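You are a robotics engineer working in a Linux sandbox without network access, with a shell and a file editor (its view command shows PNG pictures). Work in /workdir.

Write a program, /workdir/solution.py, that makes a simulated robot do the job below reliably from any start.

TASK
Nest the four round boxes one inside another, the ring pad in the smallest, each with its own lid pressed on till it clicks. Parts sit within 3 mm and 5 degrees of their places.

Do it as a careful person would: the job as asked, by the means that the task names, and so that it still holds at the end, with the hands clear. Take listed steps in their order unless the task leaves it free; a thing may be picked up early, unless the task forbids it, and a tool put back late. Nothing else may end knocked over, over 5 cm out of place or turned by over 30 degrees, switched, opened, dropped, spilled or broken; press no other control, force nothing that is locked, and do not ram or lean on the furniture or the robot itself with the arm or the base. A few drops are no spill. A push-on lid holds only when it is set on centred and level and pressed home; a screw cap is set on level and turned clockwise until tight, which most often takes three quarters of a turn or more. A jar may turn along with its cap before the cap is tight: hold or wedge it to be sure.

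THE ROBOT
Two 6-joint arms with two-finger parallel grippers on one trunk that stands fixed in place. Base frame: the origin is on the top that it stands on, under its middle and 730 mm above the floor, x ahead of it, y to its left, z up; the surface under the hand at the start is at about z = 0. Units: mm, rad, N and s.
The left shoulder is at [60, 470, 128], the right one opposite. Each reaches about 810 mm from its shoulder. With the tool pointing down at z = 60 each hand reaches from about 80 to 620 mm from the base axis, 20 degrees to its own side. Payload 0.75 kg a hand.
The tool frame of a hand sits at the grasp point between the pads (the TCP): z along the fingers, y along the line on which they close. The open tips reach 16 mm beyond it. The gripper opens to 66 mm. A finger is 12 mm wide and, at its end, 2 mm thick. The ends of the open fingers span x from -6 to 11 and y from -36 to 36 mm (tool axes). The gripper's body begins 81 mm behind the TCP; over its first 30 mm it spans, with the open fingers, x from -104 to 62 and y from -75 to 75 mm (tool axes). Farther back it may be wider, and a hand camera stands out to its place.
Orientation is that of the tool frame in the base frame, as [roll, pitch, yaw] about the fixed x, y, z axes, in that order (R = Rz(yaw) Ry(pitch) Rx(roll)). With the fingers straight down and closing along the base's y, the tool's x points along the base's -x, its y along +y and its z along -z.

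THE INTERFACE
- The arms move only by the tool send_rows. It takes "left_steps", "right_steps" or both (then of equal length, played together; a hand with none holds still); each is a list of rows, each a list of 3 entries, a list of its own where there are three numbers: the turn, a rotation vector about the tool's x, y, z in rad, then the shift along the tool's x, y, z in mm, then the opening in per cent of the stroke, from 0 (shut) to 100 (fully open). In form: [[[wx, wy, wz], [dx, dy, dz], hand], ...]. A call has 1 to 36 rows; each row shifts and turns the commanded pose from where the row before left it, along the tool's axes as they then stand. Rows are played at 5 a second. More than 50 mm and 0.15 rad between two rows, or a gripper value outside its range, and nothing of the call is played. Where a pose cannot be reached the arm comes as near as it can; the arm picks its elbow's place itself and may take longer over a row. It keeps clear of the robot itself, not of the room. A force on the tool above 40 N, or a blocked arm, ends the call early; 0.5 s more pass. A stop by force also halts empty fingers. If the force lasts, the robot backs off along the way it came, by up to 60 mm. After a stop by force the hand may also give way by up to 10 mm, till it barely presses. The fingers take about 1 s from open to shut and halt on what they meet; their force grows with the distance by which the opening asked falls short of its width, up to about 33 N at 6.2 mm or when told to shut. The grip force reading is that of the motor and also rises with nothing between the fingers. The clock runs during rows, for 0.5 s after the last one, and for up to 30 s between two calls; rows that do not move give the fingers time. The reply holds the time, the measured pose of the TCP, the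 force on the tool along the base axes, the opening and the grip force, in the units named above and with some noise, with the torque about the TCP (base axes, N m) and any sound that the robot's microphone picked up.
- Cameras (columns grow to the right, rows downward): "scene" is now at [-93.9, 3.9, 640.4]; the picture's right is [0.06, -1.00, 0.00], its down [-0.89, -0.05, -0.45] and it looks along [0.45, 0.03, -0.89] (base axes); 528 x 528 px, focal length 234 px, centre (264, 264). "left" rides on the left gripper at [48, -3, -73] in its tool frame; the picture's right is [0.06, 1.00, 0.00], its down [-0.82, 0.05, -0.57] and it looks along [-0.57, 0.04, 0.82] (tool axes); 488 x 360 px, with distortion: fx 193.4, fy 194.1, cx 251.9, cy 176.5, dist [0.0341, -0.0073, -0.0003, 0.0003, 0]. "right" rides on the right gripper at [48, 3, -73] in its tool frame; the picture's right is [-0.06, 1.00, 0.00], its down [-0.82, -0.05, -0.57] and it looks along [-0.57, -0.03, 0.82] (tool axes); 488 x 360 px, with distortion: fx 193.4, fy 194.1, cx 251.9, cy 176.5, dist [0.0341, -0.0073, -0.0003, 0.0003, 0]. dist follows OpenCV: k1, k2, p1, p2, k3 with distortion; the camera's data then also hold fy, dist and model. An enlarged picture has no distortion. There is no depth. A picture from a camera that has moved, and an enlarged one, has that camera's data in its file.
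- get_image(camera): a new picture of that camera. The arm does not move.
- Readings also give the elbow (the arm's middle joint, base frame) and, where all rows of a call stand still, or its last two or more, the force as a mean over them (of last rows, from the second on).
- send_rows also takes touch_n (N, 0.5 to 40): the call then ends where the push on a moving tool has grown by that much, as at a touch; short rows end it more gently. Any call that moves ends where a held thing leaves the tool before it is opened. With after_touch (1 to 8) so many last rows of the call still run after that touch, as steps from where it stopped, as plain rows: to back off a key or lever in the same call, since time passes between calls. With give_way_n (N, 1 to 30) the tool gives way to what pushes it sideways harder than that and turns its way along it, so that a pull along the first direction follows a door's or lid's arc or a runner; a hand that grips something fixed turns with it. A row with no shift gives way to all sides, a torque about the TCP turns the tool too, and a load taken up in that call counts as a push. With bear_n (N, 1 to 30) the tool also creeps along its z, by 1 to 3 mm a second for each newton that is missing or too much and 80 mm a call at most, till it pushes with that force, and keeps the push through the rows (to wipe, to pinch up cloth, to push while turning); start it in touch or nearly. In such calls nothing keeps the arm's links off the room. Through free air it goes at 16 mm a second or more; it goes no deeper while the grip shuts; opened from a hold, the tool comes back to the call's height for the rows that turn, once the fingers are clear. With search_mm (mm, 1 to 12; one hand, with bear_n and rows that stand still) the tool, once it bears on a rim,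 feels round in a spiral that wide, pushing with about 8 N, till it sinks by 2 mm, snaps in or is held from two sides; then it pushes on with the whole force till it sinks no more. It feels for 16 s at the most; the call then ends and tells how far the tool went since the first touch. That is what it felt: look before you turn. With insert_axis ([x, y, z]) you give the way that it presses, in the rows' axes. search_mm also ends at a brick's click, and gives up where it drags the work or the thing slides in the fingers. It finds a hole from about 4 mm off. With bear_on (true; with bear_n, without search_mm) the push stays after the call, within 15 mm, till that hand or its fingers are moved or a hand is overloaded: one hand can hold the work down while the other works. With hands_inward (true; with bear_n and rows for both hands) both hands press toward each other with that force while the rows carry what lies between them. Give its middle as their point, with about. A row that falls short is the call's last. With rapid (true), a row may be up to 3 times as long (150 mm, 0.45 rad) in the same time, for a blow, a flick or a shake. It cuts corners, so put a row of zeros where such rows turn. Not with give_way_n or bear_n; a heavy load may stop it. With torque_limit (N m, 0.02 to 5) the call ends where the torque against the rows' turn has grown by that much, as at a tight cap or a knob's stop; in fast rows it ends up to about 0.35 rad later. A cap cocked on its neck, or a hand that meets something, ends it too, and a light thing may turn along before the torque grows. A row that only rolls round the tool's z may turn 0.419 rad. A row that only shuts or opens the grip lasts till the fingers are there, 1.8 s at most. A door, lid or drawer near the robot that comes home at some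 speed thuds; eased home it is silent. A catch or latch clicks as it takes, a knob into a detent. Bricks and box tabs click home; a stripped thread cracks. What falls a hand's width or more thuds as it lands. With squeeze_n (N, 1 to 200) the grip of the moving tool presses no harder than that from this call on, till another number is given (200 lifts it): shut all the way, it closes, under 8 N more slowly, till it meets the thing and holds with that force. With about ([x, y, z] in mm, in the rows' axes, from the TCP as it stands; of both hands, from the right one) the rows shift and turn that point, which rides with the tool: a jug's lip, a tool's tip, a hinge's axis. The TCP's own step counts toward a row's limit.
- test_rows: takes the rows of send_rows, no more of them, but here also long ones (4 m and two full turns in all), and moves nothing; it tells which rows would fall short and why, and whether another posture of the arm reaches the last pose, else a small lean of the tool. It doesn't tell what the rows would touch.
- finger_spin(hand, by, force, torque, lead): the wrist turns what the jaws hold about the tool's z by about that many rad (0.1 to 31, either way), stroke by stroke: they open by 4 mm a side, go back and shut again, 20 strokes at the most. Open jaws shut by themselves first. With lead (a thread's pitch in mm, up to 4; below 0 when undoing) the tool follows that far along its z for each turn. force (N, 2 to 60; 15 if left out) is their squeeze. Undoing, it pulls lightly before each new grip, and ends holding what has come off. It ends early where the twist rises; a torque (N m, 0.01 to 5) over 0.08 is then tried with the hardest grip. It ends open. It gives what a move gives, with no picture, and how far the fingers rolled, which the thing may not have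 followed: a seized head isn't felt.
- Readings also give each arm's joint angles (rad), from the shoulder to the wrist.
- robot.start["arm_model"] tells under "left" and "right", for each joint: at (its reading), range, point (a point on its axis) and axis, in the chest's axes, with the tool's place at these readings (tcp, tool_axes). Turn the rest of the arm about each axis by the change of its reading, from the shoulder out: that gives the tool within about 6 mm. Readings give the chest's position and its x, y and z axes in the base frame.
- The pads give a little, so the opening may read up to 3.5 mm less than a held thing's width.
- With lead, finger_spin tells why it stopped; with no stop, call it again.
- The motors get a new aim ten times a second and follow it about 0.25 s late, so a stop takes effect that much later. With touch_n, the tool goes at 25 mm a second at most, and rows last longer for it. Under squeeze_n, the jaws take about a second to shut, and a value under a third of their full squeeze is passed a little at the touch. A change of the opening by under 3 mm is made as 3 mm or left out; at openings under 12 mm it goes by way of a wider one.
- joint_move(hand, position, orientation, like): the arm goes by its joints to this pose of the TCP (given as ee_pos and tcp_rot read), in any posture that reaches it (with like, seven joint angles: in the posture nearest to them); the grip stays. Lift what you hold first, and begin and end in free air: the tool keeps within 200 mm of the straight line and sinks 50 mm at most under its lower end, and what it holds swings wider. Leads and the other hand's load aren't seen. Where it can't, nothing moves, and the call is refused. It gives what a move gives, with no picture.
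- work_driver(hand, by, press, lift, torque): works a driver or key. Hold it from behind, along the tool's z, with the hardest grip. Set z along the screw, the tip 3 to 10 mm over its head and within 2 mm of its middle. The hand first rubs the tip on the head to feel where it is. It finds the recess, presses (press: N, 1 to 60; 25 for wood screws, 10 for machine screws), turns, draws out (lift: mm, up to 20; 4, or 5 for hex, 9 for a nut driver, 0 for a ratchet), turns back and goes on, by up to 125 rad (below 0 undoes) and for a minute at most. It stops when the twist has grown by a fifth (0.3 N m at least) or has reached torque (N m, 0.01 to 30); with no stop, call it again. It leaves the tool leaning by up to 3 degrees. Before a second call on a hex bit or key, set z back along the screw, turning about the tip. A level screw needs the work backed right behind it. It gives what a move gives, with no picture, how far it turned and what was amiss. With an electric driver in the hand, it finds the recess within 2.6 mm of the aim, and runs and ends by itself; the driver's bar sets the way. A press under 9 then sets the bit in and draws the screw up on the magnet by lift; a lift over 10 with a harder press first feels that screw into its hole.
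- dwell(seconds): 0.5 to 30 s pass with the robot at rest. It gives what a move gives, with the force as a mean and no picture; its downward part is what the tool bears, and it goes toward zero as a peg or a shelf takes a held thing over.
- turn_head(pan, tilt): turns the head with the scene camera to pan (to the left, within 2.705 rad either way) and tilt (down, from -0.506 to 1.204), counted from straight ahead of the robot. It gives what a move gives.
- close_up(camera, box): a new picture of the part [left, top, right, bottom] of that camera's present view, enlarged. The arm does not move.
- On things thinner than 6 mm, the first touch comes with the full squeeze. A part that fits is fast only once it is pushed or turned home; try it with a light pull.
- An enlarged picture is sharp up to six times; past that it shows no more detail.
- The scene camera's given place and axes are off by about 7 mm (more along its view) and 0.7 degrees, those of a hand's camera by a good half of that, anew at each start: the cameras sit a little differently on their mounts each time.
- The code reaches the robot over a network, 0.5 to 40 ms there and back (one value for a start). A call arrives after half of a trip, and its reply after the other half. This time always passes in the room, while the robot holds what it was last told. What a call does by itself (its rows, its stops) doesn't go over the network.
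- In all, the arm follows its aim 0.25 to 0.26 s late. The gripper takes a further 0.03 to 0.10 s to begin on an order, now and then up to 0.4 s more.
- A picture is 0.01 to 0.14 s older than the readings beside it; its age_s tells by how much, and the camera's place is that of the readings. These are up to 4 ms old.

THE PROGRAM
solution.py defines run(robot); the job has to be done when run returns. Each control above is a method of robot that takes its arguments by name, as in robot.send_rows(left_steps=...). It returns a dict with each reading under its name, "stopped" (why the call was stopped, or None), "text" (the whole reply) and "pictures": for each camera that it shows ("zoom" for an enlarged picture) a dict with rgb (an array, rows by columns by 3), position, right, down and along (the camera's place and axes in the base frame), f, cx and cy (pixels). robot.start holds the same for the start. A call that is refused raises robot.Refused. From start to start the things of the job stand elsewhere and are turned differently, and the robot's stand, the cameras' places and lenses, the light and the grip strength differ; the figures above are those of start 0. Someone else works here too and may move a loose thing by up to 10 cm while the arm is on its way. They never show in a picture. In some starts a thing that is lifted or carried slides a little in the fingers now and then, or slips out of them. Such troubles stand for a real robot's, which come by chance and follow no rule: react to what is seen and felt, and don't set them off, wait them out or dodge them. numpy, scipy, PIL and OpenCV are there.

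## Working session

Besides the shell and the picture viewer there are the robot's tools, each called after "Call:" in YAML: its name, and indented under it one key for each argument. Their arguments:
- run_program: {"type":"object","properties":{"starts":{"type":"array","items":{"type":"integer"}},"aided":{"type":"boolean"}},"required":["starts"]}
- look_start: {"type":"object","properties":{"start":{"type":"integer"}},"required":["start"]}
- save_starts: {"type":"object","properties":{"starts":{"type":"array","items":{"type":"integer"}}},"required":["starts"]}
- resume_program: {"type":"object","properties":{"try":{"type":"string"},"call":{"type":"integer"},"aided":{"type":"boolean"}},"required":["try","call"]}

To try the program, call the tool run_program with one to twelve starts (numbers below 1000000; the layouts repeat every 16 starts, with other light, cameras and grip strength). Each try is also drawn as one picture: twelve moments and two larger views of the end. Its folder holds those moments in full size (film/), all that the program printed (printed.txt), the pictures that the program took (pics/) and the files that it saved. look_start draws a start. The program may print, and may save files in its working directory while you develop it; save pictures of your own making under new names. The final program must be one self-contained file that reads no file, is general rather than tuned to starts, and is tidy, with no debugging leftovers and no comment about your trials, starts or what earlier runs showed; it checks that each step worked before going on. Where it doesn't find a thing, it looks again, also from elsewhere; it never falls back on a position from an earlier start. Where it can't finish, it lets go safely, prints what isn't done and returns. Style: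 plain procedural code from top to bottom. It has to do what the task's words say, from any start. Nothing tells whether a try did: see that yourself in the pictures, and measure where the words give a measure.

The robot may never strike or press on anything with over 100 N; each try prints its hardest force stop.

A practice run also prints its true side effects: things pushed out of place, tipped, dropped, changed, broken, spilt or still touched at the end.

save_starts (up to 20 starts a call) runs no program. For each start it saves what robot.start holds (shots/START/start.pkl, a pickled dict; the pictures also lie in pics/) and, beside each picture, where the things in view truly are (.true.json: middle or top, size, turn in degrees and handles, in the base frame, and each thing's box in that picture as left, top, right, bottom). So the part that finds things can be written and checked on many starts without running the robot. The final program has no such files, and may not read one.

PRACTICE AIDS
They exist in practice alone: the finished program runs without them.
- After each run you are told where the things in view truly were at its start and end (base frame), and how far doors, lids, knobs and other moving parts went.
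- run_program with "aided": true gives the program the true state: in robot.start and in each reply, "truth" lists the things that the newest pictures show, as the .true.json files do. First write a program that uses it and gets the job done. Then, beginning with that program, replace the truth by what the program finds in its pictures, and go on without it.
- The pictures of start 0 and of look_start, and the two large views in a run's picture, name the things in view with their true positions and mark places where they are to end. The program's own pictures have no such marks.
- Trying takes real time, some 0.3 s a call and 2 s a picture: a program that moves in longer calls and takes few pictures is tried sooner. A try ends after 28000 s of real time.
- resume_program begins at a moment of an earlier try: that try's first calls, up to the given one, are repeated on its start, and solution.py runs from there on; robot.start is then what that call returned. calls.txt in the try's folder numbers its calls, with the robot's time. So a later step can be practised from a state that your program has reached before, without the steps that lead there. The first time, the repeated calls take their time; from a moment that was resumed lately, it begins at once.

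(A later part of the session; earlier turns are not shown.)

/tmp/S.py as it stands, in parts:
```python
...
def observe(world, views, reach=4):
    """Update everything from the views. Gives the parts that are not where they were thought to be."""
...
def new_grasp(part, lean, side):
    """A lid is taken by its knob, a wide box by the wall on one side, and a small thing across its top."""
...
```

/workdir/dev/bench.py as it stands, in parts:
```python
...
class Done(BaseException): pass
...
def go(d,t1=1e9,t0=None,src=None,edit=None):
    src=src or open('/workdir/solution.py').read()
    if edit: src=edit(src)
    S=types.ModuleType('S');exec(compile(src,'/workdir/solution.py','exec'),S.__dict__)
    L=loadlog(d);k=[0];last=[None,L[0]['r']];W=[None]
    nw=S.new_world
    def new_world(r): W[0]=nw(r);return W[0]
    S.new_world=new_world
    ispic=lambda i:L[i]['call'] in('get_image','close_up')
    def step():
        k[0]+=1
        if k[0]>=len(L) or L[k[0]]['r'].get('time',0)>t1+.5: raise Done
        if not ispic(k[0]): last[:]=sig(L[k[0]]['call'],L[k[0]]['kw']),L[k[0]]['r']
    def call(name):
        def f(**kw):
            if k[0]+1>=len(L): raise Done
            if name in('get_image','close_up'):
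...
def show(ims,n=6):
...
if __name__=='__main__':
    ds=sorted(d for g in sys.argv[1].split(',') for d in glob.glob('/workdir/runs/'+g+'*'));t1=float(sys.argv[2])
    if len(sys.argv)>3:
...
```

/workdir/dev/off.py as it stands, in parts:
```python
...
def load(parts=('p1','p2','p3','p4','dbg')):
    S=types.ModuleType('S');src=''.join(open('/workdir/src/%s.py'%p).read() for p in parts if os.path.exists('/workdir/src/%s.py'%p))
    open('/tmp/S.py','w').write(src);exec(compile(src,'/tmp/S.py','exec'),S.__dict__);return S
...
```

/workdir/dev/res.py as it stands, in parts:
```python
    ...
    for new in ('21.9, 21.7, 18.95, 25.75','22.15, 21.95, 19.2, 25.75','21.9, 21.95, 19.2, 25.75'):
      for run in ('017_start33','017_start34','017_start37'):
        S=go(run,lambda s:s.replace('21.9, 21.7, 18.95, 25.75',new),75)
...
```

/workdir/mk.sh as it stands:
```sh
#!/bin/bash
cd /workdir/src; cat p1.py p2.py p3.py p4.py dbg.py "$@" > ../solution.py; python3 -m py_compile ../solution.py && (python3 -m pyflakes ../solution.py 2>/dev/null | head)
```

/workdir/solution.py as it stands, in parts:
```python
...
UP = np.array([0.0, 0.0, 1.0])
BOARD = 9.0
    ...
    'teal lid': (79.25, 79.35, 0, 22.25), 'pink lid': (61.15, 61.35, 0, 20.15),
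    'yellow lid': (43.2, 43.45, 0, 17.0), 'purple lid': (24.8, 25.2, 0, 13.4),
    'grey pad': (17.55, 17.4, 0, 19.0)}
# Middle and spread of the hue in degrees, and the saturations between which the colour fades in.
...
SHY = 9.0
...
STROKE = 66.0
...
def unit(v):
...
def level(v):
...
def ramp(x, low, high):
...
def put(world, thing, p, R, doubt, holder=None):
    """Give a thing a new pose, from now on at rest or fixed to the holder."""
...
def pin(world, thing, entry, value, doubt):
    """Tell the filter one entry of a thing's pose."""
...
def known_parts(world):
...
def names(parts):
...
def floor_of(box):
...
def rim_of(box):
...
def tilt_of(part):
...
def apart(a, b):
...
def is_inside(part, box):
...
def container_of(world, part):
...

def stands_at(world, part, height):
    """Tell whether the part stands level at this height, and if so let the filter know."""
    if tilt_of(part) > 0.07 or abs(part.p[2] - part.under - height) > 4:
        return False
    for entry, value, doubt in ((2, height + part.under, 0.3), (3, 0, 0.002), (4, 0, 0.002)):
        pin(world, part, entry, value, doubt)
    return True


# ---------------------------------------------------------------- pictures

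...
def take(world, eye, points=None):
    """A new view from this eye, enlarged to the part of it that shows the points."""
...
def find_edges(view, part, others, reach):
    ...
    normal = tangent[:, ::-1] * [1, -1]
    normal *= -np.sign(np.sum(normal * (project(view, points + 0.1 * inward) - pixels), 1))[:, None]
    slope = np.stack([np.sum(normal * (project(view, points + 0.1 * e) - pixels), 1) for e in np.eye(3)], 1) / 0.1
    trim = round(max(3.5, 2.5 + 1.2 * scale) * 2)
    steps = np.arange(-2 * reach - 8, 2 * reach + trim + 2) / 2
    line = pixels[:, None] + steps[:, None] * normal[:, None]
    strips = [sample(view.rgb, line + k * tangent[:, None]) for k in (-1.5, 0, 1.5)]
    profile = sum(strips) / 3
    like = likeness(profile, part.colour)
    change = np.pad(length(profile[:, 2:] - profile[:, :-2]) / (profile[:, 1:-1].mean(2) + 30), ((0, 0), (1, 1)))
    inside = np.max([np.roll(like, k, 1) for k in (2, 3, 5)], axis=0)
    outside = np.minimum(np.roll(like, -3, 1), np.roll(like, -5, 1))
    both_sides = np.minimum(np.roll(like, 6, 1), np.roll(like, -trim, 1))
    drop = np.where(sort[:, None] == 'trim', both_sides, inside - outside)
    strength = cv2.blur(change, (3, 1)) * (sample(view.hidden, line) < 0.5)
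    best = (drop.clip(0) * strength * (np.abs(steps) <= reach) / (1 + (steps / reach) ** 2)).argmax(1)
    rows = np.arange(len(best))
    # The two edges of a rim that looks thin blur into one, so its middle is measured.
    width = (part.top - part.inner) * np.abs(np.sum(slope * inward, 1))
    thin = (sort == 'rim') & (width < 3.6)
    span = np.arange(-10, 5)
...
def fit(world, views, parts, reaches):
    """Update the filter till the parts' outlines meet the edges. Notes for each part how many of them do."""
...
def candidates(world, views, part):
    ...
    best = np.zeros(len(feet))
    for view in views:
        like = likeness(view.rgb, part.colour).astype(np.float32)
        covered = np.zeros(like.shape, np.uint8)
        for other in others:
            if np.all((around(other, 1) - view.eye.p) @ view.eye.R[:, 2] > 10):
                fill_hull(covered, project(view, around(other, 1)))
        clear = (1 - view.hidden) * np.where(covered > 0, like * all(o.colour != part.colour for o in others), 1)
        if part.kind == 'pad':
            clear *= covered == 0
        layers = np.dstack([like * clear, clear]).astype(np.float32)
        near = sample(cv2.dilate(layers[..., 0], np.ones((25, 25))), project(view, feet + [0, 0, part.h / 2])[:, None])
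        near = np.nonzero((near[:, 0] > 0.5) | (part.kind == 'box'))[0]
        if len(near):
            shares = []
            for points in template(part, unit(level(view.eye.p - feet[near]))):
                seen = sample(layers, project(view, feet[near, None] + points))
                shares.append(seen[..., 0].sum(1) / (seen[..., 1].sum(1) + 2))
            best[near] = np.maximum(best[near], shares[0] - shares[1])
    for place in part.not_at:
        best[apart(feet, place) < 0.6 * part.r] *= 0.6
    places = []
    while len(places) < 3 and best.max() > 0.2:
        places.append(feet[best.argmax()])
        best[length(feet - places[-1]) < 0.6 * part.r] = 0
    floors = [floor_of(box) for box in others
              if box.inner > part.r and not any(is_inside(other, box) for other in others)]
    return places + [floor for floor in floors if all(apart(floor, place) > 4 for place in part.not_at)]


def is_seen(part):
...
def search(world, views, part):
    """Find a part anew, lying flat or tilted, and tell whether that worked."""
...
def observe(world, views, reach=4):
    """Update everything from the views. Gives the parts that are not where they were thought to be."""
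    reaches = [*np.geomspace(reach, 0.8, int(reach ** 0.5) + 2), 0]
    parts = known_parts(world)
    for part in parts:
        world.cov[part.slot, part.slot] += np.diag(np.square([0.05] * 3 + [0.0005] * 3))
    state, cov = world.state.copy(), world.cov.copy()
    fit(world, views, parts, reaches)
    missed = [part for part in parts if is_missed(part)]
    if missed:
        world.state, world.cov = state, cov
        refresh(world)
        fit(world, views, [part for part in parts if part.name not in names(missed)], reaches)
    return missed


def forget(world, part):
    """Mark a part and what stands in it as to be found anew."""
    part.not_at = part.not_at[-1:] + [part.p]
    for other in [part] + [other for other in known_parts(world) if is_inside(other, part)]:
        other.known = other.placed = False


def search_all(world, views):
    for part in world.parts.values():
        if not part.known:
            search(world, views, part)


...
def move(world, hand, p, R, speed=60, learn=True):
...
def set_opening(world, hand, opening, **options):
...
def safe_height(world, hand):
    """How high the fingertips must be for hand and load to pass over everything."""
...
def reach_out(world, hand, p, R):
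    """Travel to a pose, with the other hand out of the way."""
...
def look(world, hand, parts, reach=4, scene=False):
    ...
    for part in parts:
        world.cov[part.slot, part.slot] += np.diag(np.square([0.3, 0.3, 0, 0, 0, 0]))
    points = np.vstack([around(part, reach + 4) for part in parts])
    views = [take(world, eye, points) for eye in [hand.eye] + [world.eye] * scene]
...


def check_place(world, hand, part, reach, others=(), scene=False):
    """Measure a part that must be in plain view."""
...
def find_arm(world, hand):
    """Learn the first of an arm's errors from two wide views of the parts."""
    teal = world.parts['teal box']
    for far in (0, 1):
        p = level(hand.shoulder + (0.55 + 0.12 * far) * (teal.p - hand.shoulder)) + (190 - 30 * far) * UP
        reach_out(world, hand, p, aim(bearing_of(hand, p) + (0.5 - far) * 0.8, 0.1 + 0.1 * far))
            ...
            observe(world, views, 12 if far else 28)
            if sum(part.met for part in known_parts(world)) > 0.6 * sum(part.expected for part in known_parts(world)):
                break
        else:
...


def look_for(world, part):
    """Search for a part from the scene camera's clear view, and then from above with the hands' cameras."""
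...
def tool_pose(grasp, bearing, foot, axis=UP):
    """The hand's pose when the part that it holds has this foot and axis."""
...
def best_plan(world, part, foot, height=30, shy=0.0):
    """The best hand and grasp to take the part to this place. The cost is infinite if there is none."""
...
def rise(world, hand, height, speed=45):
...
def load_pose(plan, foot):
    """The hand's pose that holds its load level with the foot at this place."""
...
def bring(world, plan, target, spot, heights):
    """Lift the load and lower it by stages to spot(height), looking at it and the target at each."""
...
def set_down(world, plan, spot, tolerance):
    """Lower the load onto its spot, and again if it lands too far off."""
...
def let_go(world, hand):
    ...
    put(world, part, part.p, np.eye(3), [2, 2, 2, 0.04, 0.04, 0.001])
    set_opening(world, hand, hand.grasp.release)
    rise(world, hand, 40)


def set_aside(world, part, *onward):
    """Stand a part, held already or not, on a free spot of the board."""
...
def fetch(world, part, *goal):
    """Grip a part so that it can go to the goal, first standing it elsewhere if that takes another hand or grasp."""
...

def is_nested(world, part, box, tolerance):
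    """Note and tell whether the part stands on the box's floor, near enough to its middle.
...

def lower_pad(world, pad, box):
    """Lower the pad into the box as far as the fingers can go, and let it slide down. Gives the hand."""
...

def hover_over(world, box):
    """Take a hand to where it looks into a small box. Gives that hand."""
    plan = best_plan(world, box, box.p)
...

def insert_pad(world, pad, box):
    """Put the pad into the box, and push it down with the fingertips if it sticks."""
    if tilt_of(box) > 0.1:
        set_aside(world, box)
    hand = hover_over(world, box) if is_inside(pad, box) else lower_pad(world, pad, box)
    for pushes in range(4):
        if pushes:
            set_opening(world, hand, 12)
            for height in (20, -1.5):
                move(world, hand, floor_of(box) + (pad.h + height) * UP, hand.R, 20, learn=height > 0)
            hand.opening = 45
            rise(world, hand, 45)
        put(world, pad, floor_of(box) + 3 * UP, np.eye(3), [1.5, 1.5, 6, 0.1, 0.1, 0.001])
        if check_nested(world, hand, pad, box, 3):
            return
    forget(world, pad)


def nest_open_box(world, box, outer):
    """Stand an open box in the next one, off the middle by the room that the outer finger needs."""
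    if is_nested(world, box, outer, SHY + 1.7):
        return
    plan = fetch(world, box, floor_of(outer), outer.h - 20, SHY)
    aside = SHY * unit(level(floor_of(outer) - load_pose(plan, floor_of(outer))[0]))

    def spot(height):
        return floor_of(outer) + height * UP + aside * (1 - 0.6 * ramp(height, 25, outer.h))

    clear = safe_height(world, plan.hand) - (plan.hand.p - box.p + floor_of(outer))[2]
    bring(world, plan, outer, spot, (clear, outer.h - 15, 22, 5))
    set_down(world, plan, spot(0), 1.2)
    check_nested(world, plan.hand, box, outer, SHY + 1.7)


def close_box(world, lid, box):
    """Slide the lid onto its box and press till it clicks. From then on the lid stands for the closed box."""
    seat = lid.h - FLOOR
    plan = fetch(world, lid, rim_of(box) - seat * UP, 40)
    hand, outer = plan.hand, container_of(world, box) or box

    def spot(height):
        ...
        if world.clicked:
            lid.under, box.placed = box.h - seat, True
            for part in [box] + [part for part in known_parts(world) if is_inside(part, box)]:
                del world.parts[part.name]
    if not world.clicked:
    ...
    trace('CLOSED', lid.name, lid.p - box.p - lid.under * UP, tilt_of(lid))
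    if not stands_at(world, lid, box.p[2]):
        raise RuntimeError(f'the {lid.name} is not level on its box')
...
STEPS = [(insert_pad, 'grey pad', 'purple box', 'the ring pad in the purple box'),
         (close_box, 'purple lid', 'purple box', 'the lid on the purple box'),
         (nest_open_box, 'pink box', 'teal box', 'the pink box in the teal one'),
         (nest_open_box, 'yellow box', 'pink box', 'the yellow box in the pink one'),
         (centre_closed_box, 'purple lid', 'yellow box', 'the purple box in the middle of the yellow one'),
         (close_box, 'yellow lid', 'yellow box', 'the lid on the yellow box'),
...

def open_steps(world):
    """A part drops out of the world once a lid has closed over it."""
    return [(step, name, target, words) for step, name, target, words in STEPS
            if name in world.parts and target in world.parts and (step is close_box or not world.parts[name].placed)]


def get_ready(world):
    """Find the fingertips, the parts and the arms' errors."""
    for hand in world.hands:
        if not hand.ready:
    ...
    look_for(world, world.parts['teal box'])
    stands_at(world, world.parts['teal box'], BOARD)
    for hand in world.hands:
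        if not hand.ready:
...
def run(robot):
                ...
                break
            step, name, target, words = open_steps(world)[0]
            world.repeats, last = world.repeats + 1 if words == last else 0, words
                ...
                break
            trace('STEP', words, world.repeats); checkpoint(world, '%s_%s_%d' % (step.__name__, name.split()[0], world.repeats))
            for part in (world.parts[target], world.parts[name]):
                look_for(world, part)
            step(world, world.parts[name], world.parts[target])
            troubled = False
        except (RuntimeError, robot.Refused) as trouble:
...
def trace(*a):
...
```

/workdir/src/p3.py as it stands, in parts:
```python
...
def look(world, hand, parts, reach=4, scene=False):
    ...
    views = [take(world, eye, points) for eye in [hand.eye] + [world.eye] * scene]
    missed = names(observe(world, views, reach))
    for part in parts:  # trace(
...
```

```bash
cd /workdir; cat > /tmp/ed.py <<'E'
def sub(f,a,b):
    f='/workdir/src/'+f+'.py';s=open(f).read(); assert s.count(a)==1,(f,s.count(a),a); open(f,'w').write(s.replace(a,b))
def between(f,a,b,new):
    f='/workdir/src/'+f+'.py';s=open(f).read();i=s.index(a);j=s.index(b,i);open(f,'w').write(s[:i]+new+s[j:])
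E
cp /tmp/ed.py dev/ed.py; cd dev; python3 - <<'E'
from ed import *
sub('p1',"'purple lid': (24.8, 25.2, 0, 13.4)","'purple lid': (24.95, 25.05, 0, 13.7)")
sub('p1',"'grey pad': (17.55, 17.4, 0, 19.0)","'grey pad': (17.65, 17.4, 0, 18.8)")
between('p1','def stands_at(','# ---------------------------------------------------------------- pictures','''def with_contents(world, part):
    return [part] + [other for other in known_parts(world) if is_inside(other, part)]


def jostle(world, part, doubt):
    """Allow for a part having slid, with all that stands in it."""
    for axis in (0, 1):
        rows = [other.slot.start + axis for other in with_contents(world, part)]
        world.cov[np.ix_(rows, rows)] += doubt ** 2


def stands_flat(world, part):
    """Tell whether the part stands level on the board or on the floor of a box, and if so let the filter know."""
    box = container_of(world, part)
    height = part.under + (BOARD if box is None else floor_of(box)[2])
    if part.holder is not None or tilt_of(part) > min(0.07, 2.5 / part.r) or abs(part.p[2] - height) > 2.8:
        return False
    for entry, value, doubt in ((2, height, 0.1), (3, 0, 0.001), (4, 0, 0.001)):
        pin(world, part, entry, value, doubt)
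    return True


''')
sub('p1','''    both_sides =''','''    if part.kind == 'pad':
        brightness = profile.mean(2) + 1
        outside *= ramp(np.roll(brightness, -4, 1) / np.roll(brightness, 4, 1), 0.5, 0.75)
    both_sides =''')
sub('p1','''        fit(world, views, [part for part in parts if part.name not in names(missed)], reaches)
    return missed
''','''        fit(world, views, [part for part in parts if part.name not in names(missed)], reaches)
    for part in filter(is_seen, parts):
        stands_flat(world, part)
    return missed
''')
sub('p1','''    for other in [part] + [other for other in known_parts(world) if is_inside(other, part)]:
''','''    for other in with_contents(world, part):
''')
sub('p1','''        if not part.known:
            search(world, views, part)
''','''        if not part.known and search(world, views, part):
            stands_flat(world, part)
''')
sub('p1','''    return places + [floor for floor in floors if all(apart(floor, place) > 4 for place in part.not_at)]
''','''    return places + [floor for floor in floors
                     if part.kind != 'pad' or all(apart(floor, place) > 6 for place in part.not_at)]
''')
sub('p3','''        world.cov[part.slot, part.slot] += np.diag(np.square([0.3, 0.3, 0, 0, 0, 0]))
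''','''        jostle(world, part, 0.3)
''')
sub('p3','''        forget(world, part)
        raise''','''        forget(world, part)
        search_all(world, [take(world, hand.eye)])
        raise''')
sub('p3','''    if not part.known:
        raise RuntimeError(f'the {part.name} is nowhere''','''    if not part.known:
        part.not_at = []
        raise RuntimeError(f'the {part.name} is nowhere''')
sub('p3','''    teal = world.parts['teal box']
''','''    teal, hand.opening = world.parts['teal box'], STROKE
''')
sub('p3','(0.55 + 0.12 * far)','(0.6 + 0.15 * far)')
sub('p3','> 0.6 * sum(part.expected','> 0.5 * sum(part.expected')
sub('p4','''    stands_at(world, world.parts['teal box'], BOARD)
''','')
sub('p4','''    set_opening(world, hand, hand.grasp.release)
    rise(world, hand, 40)
''','''    for box in known_parts(world):
        if is_inside(part, box):
            jostle(world, box, 2)
    set_opening(world, hand, hand.grasp.release)
    rise(world, hand, 40)
''')
between('p4','def is_nested(','def lower_pad(','''def slack(part, box):
    """How far off the middle of a box a part may stand. An open box only has to leave room for its lid."""
    return {'box': box.inner - part.r - 4.5, 'lid': 2.5, 'pad': 4.0}[part.kind]


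def off_middle(part, box):
    """The heart of a closed box lies between its own middle and that of its contents, so errors do not add up."""
    return apart(part.p + part.heart, box.p)


def check_nested(world, hand, part, box, tolerance=np.inf):
    """Note and tell whether the part stands on the box's floor, near enough to its middle."""
    check_place(world, hand, part, 8, [box], True)
    trace('RESULT', part.name, part.p + part.heart - floor_of(box) - part.under * UP, tilt_of(part))
    stands = container_of(world, part) is box and stands_flat(world, part)
    part.placed = stands and off_middle(part, box) < min(tolerance, slack(part, box))
    if part.placed and part.under:
        world.parts[box.colour + ' lid'].heart = 0.55 * level(part.p + part.heart - box.p)
    return part.placed


def hover_over(world, box):
    """Take a hand to where it looks into a box and can reach down into it. Gives that hand."""
    probe = Record(name=box.name, kind='probe', r=15, h=0, p=rim_of(box) + 8 * UP, R=np.eye(3), holder=None)
    plan = best_plan(world, probe, probe.p)
    if plan.cost == np.inf:
        raise RuntimeError(f'no hand can reach into the {box.name}')
    plan.hand.opening, plan.hand.grasp = plan.grasp.opening, plan.grasp
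    reach_out(world, plan.hand, *tool_pose(plan.grasp, plan.taking, probe.p + 27 * UP))
    return plan.hand


def poke(world, hand, points):
    """Lead the shut fingertips through these points, and take them up again."""
    R = hand.R
    set_opening(world, hand, 0)
    for p in points:
        move(world, hand, p, R, 20, learn=False)
    rise(world, hand, 45)
    set_opening(world, hand, 45)


''')
between('p4','def hover_over(world, box):\n    """Take a hand to where it looks into a small','def close_box(','''def insert_pad(world, pad, box):
    """Put the pad into the box, and push it down if it sticks."""
    if tilt_of(box) > 0.1:
        set_aside(world, box)
    hand = hover_over(world, box) if is_inside(pad, box) else lower_pad(world, pad, box)
    for pushes in range(3):
        if pushes:
            poke(world, hand, [floor_of(box) + (pad.h + height) * UP for height in (20, -1)])
        put(world, pad, floor_of(box) + 2 * UP, np.eye(3), [1.5, 1.5, 6, 0.1, 0.1, 0.001])
        if check_nested(world, hand, pad, box):
            return
    forget(world, pad)


def nudge(world, box, outer):
    """Push an open box from within towards the middle of the one that it stands in, if it needs that."""
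    hand = hover_over(world, box)
    if not check_nested(world, hand, box, outer):
        way = unit(level(outer.p - box.p))
        start = rim_of(box) + (box.inner - 16) * way
        poke(world, hand, [start + 15 * UP, start - 10 * UP, start - 10 * UP + (off_middle(box, outer) + 4) * way])
        put(world, box, floor_of(outer) - 4 * way, np.eye(3), [3, 3, 1, 0.01, 0.01, 0.001])
        check_nested(world, hand, box, outer)


def nest_open_box(world, box, outer):
    """Stand an open box in the next one, off the middle by the room that the outer finger needs."""
    if container_of(world, box) is outer and stands_flat(world, box):
        nudge(world, box, outer)
        return
    plan = fetch(world, box, floor_of(outer), outer.h - 20, SHY)
    aside = SHY * unit(level(floor_of(outer) - load_pose(plan, floor_of(outer))[0]))

    def spot(height):
        return floor_of(outer) + height * UP + aside * (1 - 0.6 * ramp(height, 25, outer.h))

    clear = safe_height(world, plan.hand) - (plan.hand.p - box.p + floor_of(outer))[2]
    bring(world, plan, outer, spot, (clear, outer.h - 15, 22, 5))
    set_down(world, plan, spot(0), 1.4)
    check_nested(world, plan.hand, box, outer)


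''')
sub('p4','''    if not stands_at(world, lid, box.p[2]):''','''    if tilt_of(lid) > 0.07 or abs(lid.p[2] - lid.under - box.p[2]) > 3:''')
between('p4','def open_steps(','def get_ready(','''def open_steps(world):
    """What is left to do. A part drops out of the world once a lid has closed over it."""
    left = [(step, world.parts[name], world.parts[target], words) for step, name, target, words in STEPS
            if name in world.parts and target in world.parts]
    return [(step, part, box, words) for step, part, box, words in left
            if step is close_box or not part.placed or off_middle(part, box) > slack(part, box)]


''')
sub('p4','step, name, target, words = open_steps(world)[0]','step, part, box, words = open_steps(world)[0]')
sub('p4',"name.split()[0]","part.colour")
sub('p4','''            for part in (world.parts[target], world.parts[name]):
                look_for(world, part)
            step(world, world.parts[name], world.parts[target])
''','''            look_for(world, box)
            look_for(world, part)
            step(world, part, box)
''')
sub('p4','''            for part in [box] + [part for part in known_parts(world) if is_inside(part, box)]:
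''','''            for part in with_contents(world, box):
''')
sub('p4','lid.under, box.placed = box.h - seat, True','lid.under = box.h - seat')
E
cd ..; ./mk.sh; grep -n "stands_at\|is_nested" solution.py; cd dev; time python3 bench.py 017_start3[347],018 1e9; python3 st.py '/tmp/bench/*'
```

```text
33   153 TROUBLE the pink box is not where it should be
33   163 DIVERGED 100 {'camera': 'scene', 'box': [119, 162, 271, 313]} {'camera': 'right'}
34    68 DIVERGED 48 {'camera': 'scene', 'box': [74, 212, 253, 391]} {'camera': 'right', 'box': [154, 53, 349, 19
37   171 TROUBLE the yellow box is not where it should be
37   180 DIVERGED 120 {'camera': 'scene', 'box': [133, 170, 280, 318]} {'camera': 'left', 'box': [24, 0, 348, 239
48    76 DIVERGED 52 {'camera': 'right'} {'camera': 'scene', 'box': [125, 176, 270, 321]}
51   162 TROUBLE the pink box is not where it should be
51   172 DIVERGED 108 {'camera': 'scene', 'box': [58, 164, 261, 367]} {'camera': 'right'}
52   142 TROUBLE the pink box is not where it should be
52   153 DIVERGED 95 {'camera': 'scene', 'box': [105, 181, 275, 351]} {'camera': 'right'}
53   127 TROUBLE the pink box is not where it should be
53   137 DIVERGED 93 {'camera': 'scene', 'box': [113, 156, 274, 317]} {'camera': 'right'}
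54   172 TROUBLE the yellow box is not where it should be
54   181 DIVERGED 122 {'camera': 'scene', 'box': [99, 186, 282, 369]} {'camera': 'left', 'box': [1, 0, 323, 238]}
55    32 DIVERGED 23 {'camera': 'right'} {'camera': 'left', 'box': [150, 70, 350, 218]}
56    37 DIVERGED 22 {'camera': 'right', 'box': [293, 0, 488, 144]} {'camera': 'left', 'box': [154, 21, 349, 165]
57    64 DIVERGED 47 {'camera': 'scene', 'box': [122, 146, 296, 320]} {'camera': 'right', 'box': [144, 25, 339, 1
('hand', 'grey pad') 27 [0.88 0.89 0.95 0.99]
('hand', 'pink box') 14 [0.85 0.86 0.9  0.92]
('hand', 'purple box') 50 [0.9  0.95 0.98 0.99]
('hand', 'purple lid') 19 [0.42 0.62 0.69 0.72]
('hand', 'teal box') 10 [0.9  0.91 0.93 0.97]
('hand', 'yellow box') 4 [0.96 0.96 0.96 0.97]
('held', 'grey pad') 36 [0.8  0.8  0.86 0.96]
('held', 'pink box') 18 [0.01 0.01 0.01 0.9 ]
('held', 'purple lid') 24 [0.66 0.68 0.73 0.77]
('held', 'yellow box') 4 [0.   0.   0.01 0.01]
('scene', 'grp') 10 [0.64 0.7  0.82 0.86]
('scene', 'pib') 24 [0.66 0.84 0.86 0.91]
('scene', 'pil') 9 [0.84 0.85 0.87 0.89]
('scene', 'pub') 14 [0.75 0.86 0.94 0.97]
('scene', 'pul') 14 [0.72 0.73 0.8  0.82]
('scene', 'teb') 21 [0.95 0.95 0.99 1.  ]
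('scene', 'tel') 25 [0.85 0.86 0.89 0.9 ]
('scene', 'yeb') 24 [0.9  0.91 0.94 0.95]
('scene', 'yel') 25 [0.87 0.89 0.92 0.93]
z grey pad [9. 9. 9. 9. 9. 9. 9. 9. 9.] median 9.00
z pink box [9. 9. 9. 9. 9. 9.] median 8.98
z purple lid [9.  9.  9.  6.2 9.  9. ] median 9.00
z yellow box [9. 9.] median 9.00
('CLOSED', 'purple', 'lid') [-0.  -0.1 -0.  -0.  -0.1 -0.1]
('RESULT', 'grey', 'pad') [ 0.  0.  0. -0. -0. -0.  0.  0.  0.]
('RESULT', 'pink', 'box') [0. 0.]
real	0m36.161s
user	1m5.464s
sys	0m2.304s
```

```bash
cd /workdir/dev; python3 - <<'E'
from ed import *
sub('p1','''    if part.holder is not None or tilt_of(part) >''','''    if part.holder is None and abs(part.p[2] - height) > 0.5: trace('   dz', part.name, part.p[2] - height, tilt_of(part))
    if part.holder is not None or tilt_of(part) >''')
s=open('bench.py').read()
s=s.replace("    ispic=lambda","""    picks=[l.split() for l in open(d+'/trace.txt') if ' PICK ' in l];pk=S.pick
    def pick(world,part,plan,*a):
        w=next((w for w in picks if float(w[0])>=S.CLOCK[0]-1.5 and w[2]+' '+w[3]==part.name),None)
        if w:
            plan.hand=[h for h in world.hands if h.name==w[4]][0];plan.grasp=S.new_grasp(part,float(w[6]),int(w[8]));plan.taking,plan.bearing=float(w[10]),float(w[11])
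        return pk(world,part,plan,*a)
    S.pick=pick
    ispic=lambda""")
open('bench.py','w').write(s)
E
cd ..; ./mk.sh; cd dev; time python3 bench.py 017_start3[347],018 1e9; python3 st.py '/tmp/bench/*' | grep -v "^z\|RESULT\|CLOSED"; cat /tmp/bench/*/trace.txt | grep " dz" | awk '{k=$3" "$4; a[k]=a[k]" "sprintf("%.1f",$5)} END{for(k in a) print k,substr(a[k],1,330)}'
python3 - <<'E'
import bench
from bench import *
bench.HAND=True
ims=[]
for r,a,b in(('017_start34',67,68.6),('018_start57',63,64.4)):
    S=go('/workdir/runs/'+r,b,a);ims+=[S.ims[0]];print([l for l in S.TRACE if 'dz' in l or 'RESULT' in l or 'grey pad' in l][-3:])
for r,b in (('018_start57',46.4),('018_start55',70.4)):
    V=[]
    S=go('/workdir/runs/'+r,b,b-1,edit=lambda s:s.replace("    missed = names(observe(world, views, reach))","    world.V = views\n    missed = names(observe(world, views, reach))"))
    w=S.world;pad,box=w.parts['grey pad'],w.parts['purple box'];S.ims.clear()
    S.put(w,pad,S.floor_of(box)+2*S.UP,np.eye(3),[1.5,1.5,6,.1,.1,.001]);S.observe(w,w.V[:1],8);print(pad.met,pad.expected,pad.p-S.floor_of(box),S.tilt_of(pad));ims+=S.ims[:1]
show(ims)
E
```

```text
33   270 DIVERGED 178 {'camera': 'left', 'box': [23, 63, 218, 207]} {'camera': 'scene', 'box': [119, 161, 271, 31
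34    68 DIVERGED 48 {'camera': 'scene', 'box': [74, 212, 253, 391]} {'camera': 'right', 'box': [154, 53, 349, 19
37   250 TROUBLE the yellow lid is not where it should be
37   258 DIVERGED 173 {'camera': 'scene', 'box': [133, 170, 280, 318]} {'camera': 'left', 'box': [131, 31, 397, 2
48    76 DIVERGED 52 {'camera': 'right'} {'camera': 'scene', 'box': [125, 176, 270, 321]}
51   285 DIVERGED 188 {'camera': 'right', 'box': [293, 0, 488, 144]} {'camera': 'left', 'box': [140, 0, 365, 166]
52   212 DIVERGED 140 {'camera': 'right', 'box': [293, 0, 488, 144]} {'camera': 'left', 'box': [80, 21, 302, 185]
53   327 DIVERGED 230 {'camera': 'right'} {'camera': 'scene', 'box': [114, 156, 274, 317]}
54   435 DIVERGED 310 {'camera': 'left'} {'camera': 'scene', 'box': [101, 185, 283, 368]}
55    32 DIVERGED 23 {'camera': 'right'} {'camera': 'left', 'box': [150, 70, 350, 218]}
57    64 DIVERGED 47 {'camera': 'scene', 'box': [122, 146, 296, 320]} {'camera': 'right', 'box': [144, 25, 339, 1
('hand', 'grey pad') 30 [0.88 0.89 0.95 0.99]
('hand', 'pink box') 64 [0.6  0.67 0.84 0.88]
('hand', 'pink lid') 8 [0.   0.31 0.93 0.99]
('hand', 'pink lid closed') 6 [0.87 0.87 0.9  0.94]
('hand', 'purple box') 57 [0.9  0.95 0.98 0.99]
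('hand', 'purple lid') 22 [0.42 0.65 0.7  0.73]
('hand', 'purple lid closed') 21 [0.47 0.5  0.63 0.88]
('hand', 'teal box') 46 [0.75 0.84 0.92 0.97]
('hand', 'teal lid') 5 [0.82 0.85 0.98 1.  ]
('hand', 'yellow box') 60 [0.72 0.82 0.88 0.92]
('hand', 'yellow lid') 9 [0.92 0.92 0.92 0.94]
('hand', 'yellow lid closed') 9 [0.86 0.86 0.9  0.93]
('held', 'grey pad') 40 [0.76 0.8  0.85 0.96]
('held', 'pink box') 35 [0.8  0.86 0.93 0.95]
('held', 'pink lid') 8 [0.87 0.87 0.89 0.9 ]
('held', 'pink lid closed') 2 [0.88 0.88 0.89 0.9 ]
('held', 'purple lid') 28 [0.66 0.68 0.74 0.77]
('held', 'purple lid closed') 31 [0.67 0.71 0.78 0.85]
('held', 'teal lid') 9 [0.05 0.33 0.83 0.87]
('held', 'yellow box') 36 [0.83 0.86 0.88 0.9 ]
('held', 'yellow lid') 12 [0.85 0.86 0.87 0.9 ]
('held', 'yellow lid closed') 3 [0.84 0.85 0.88 0.92]
('scene', 'grp') 10 [0.64 0.7  0.82 0.86]
('scene', 'pib') 46 [0.43 0.67 0.82 0.88]
('scene', 'pil') 36 [0.82 0.86 0.9  0.92]
('scene', 'pub') 14 [0.75 0.86 0.94 0.97]
('scene', 'pul') 15 [0.63 0.7  0.77 0.82]
('scene', 'teb') 51 [0.94 0.95 0.98 1.  ]
('scene', 'tel') 56 [0.84 0.85 0.86 0.9 ]
('scene', 'yeb') 40 [0.35 0.39 0.9  0.95]
('scene', 'yel') 45 [0.87 0.89 0.91 0.93]
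purple lid  -0.7 0.6 -0.9 -1.0 1.5 -1.4 -1.3 -0.8 -1.4 -1.1 0.6 -1.0 -1.7 -2.4 -0.9 -2.5 0.6 -1.0 -1.5 -1.9 -3.0 -2.9 -0.9 -1.8 -1.9 -1.7 -1.9 0.6 -1.5 -1.7 -1.5 -1.3 0.8 -1.5 -1.1 -1.3 -1.7 1.4 1.1 0.9
pink lid  -2.4 -2.1 -1.4 -0.6 -1.0 -1.4 -1.9 -1.3 -1.7 -1.6 -1.6 -1.6 -1.1 -1.2 -1.2 -1.2 -1.2 -1.1 -0.9 -0.9 -0.8 -0.8 -0.6
purple box  3.8 1.9 1.5 0.9 1.1 2.7 1.1 1.8 1.2 1.4 1.8
yellow lid  -1.0 -1.4 -0.6 -0.9 -0.9 -0.9 -1.5 -1.5 -2.1 -2.0 -0.9 -2.0 -2.5 -2.7 -2.6 -2.7 -2.5 -2.5 -2.6 -2.5 -2.5 -1.2 -1.0 -1.7 0.9 -0.5 -1.5 -3.2 -3.3
pink box  2.1 -0.8 -2.1 -1.5 0.8 -0.7 2.9 1.7 -1.9 0.7 0.6 -0.5 0.7 1.2 -1.2 0.6 -0.5 2.1 2.6 -0.9 -1.1 -1.0 -1.0 -0.7 -1.4 -1.4 0.7 -1.2
teal lid  -2.1 0.8 -1.3 -1.0 0.7 -0.6 -0.8 -0.7 1.3
yellow box  -1.6 -1.0 -0.7 -0.9 1.5 1.6 -0.6 -0.6 -0.9 0.5 1.3 0.5
grey pad  -1.4 0.8 -2.4 0.5 -1.3 -1.3 -0.9 1.0 -0.9 -0.9 0.6 -1.1 -0.6
teal box  -1.2 -1.2 -2.0 0.8 0.8 -0.9 -0.7
['   60    grey pad 96/100 [ 205.74 -125.46   40.18] axis [0. 7.] held [-1.5   0.25  9.88] [78.  0.]', '   68    grey pad 69/69 [ 205.68 -125.71   12.01] axis [-0.  0.]', '   68 RESULT grey pad [ 0.63 -0.16  0.  ] 0.000']
['   57    grey pad 100/101 [204.47 -96.2   38.63] axis [ 5. 18.] held [-0.08 -0.16 12.59] [-102.   -2.]', '   64    grey pad 78/78 [204.54 -96.12  12.01] axis [-0.  0.]', '   64 RESULT grey pad [ 0.58 -0.12  0.  ] 0.000']
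0 0 [-0.   -0.01  2.  ] 0.0
real	1m11.851s
user	1m55.856s
sys	0m2.319s
Traceback (most recent call last):
  File "<stdin>", line 11, in <module>
AttributeError: 'types.SimpleNamespace' object has no attribute 'V'
```

View /tmp/m.png

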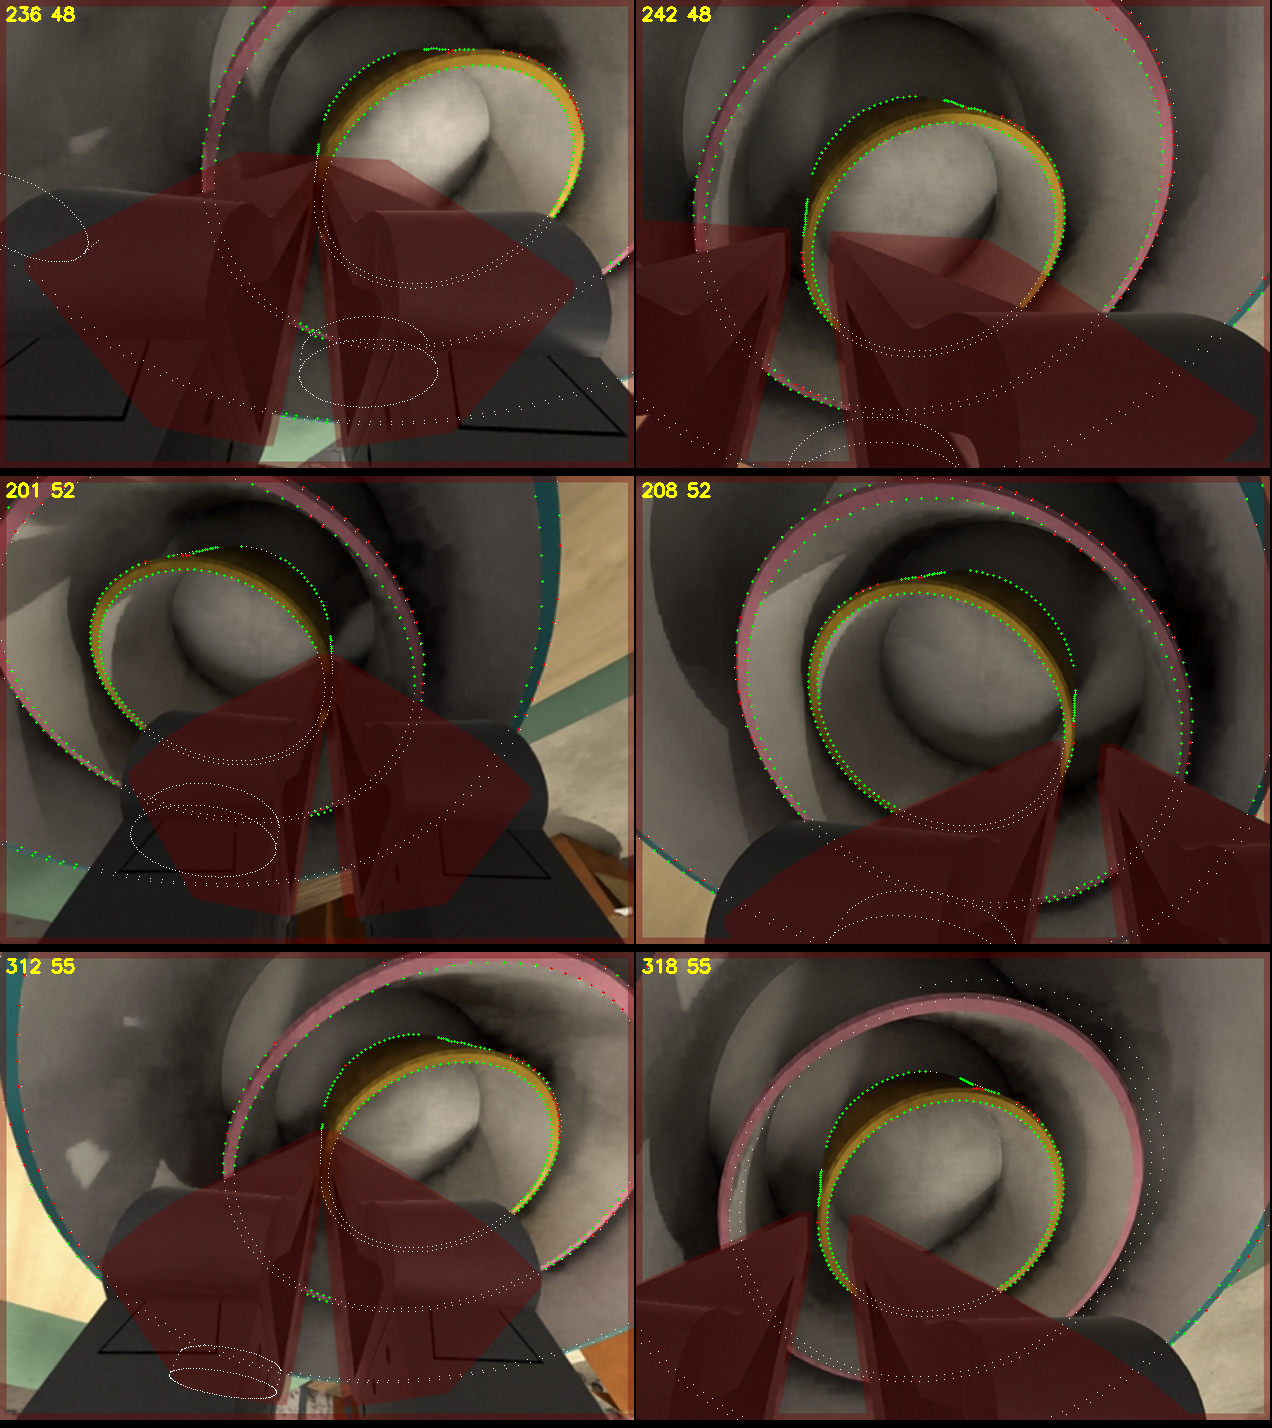

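```bash
cd /workdir; ls; cat mk.sh; cat sum.sh; wc -l src/*.py solution.py
```

```text
__pycache__
dev
m.png
mk.sh
mont.py
pics
runs
shots
solution.py
src
src_017
start0
sum.sh
tab.py
tr.sh
#!/bin/bash
cd /workdir/src; cat p1.py p2.py p3.py p4.py dbg.py "$@" > ../solution.py; python3 -m py_compile ../solution.py && (python3 -m pyflakes ../solution.py 2>/dev/null | head)
#!/bin/bash
for d in /workdir/runs/$1*; do echo "== $(basename $d)"; grep -E "RESULT|CLOSED|TROUBLE|MISSED|ASIDE|leant|thud" $d/trace.txt | sed -E 's/ +/ /g; s/RESULT/R/; s/CLOSED/C/; s/\[ /[/; s/purple/pu/; s/yellow/ye/; s/grey //; s/pink/pi/; s/teal/te/' | cut -c1-110 | tr '\n' '|'; echo; done
    39 src/dbg.py
   666 src/p1.py
   228 src/p2.py
   183 src/p3.py
   365 src/p4.py
    29 src/x1.py
    26 src/x2.py
    31 src/x3.py
  1481 solution.py
  3048 total
```

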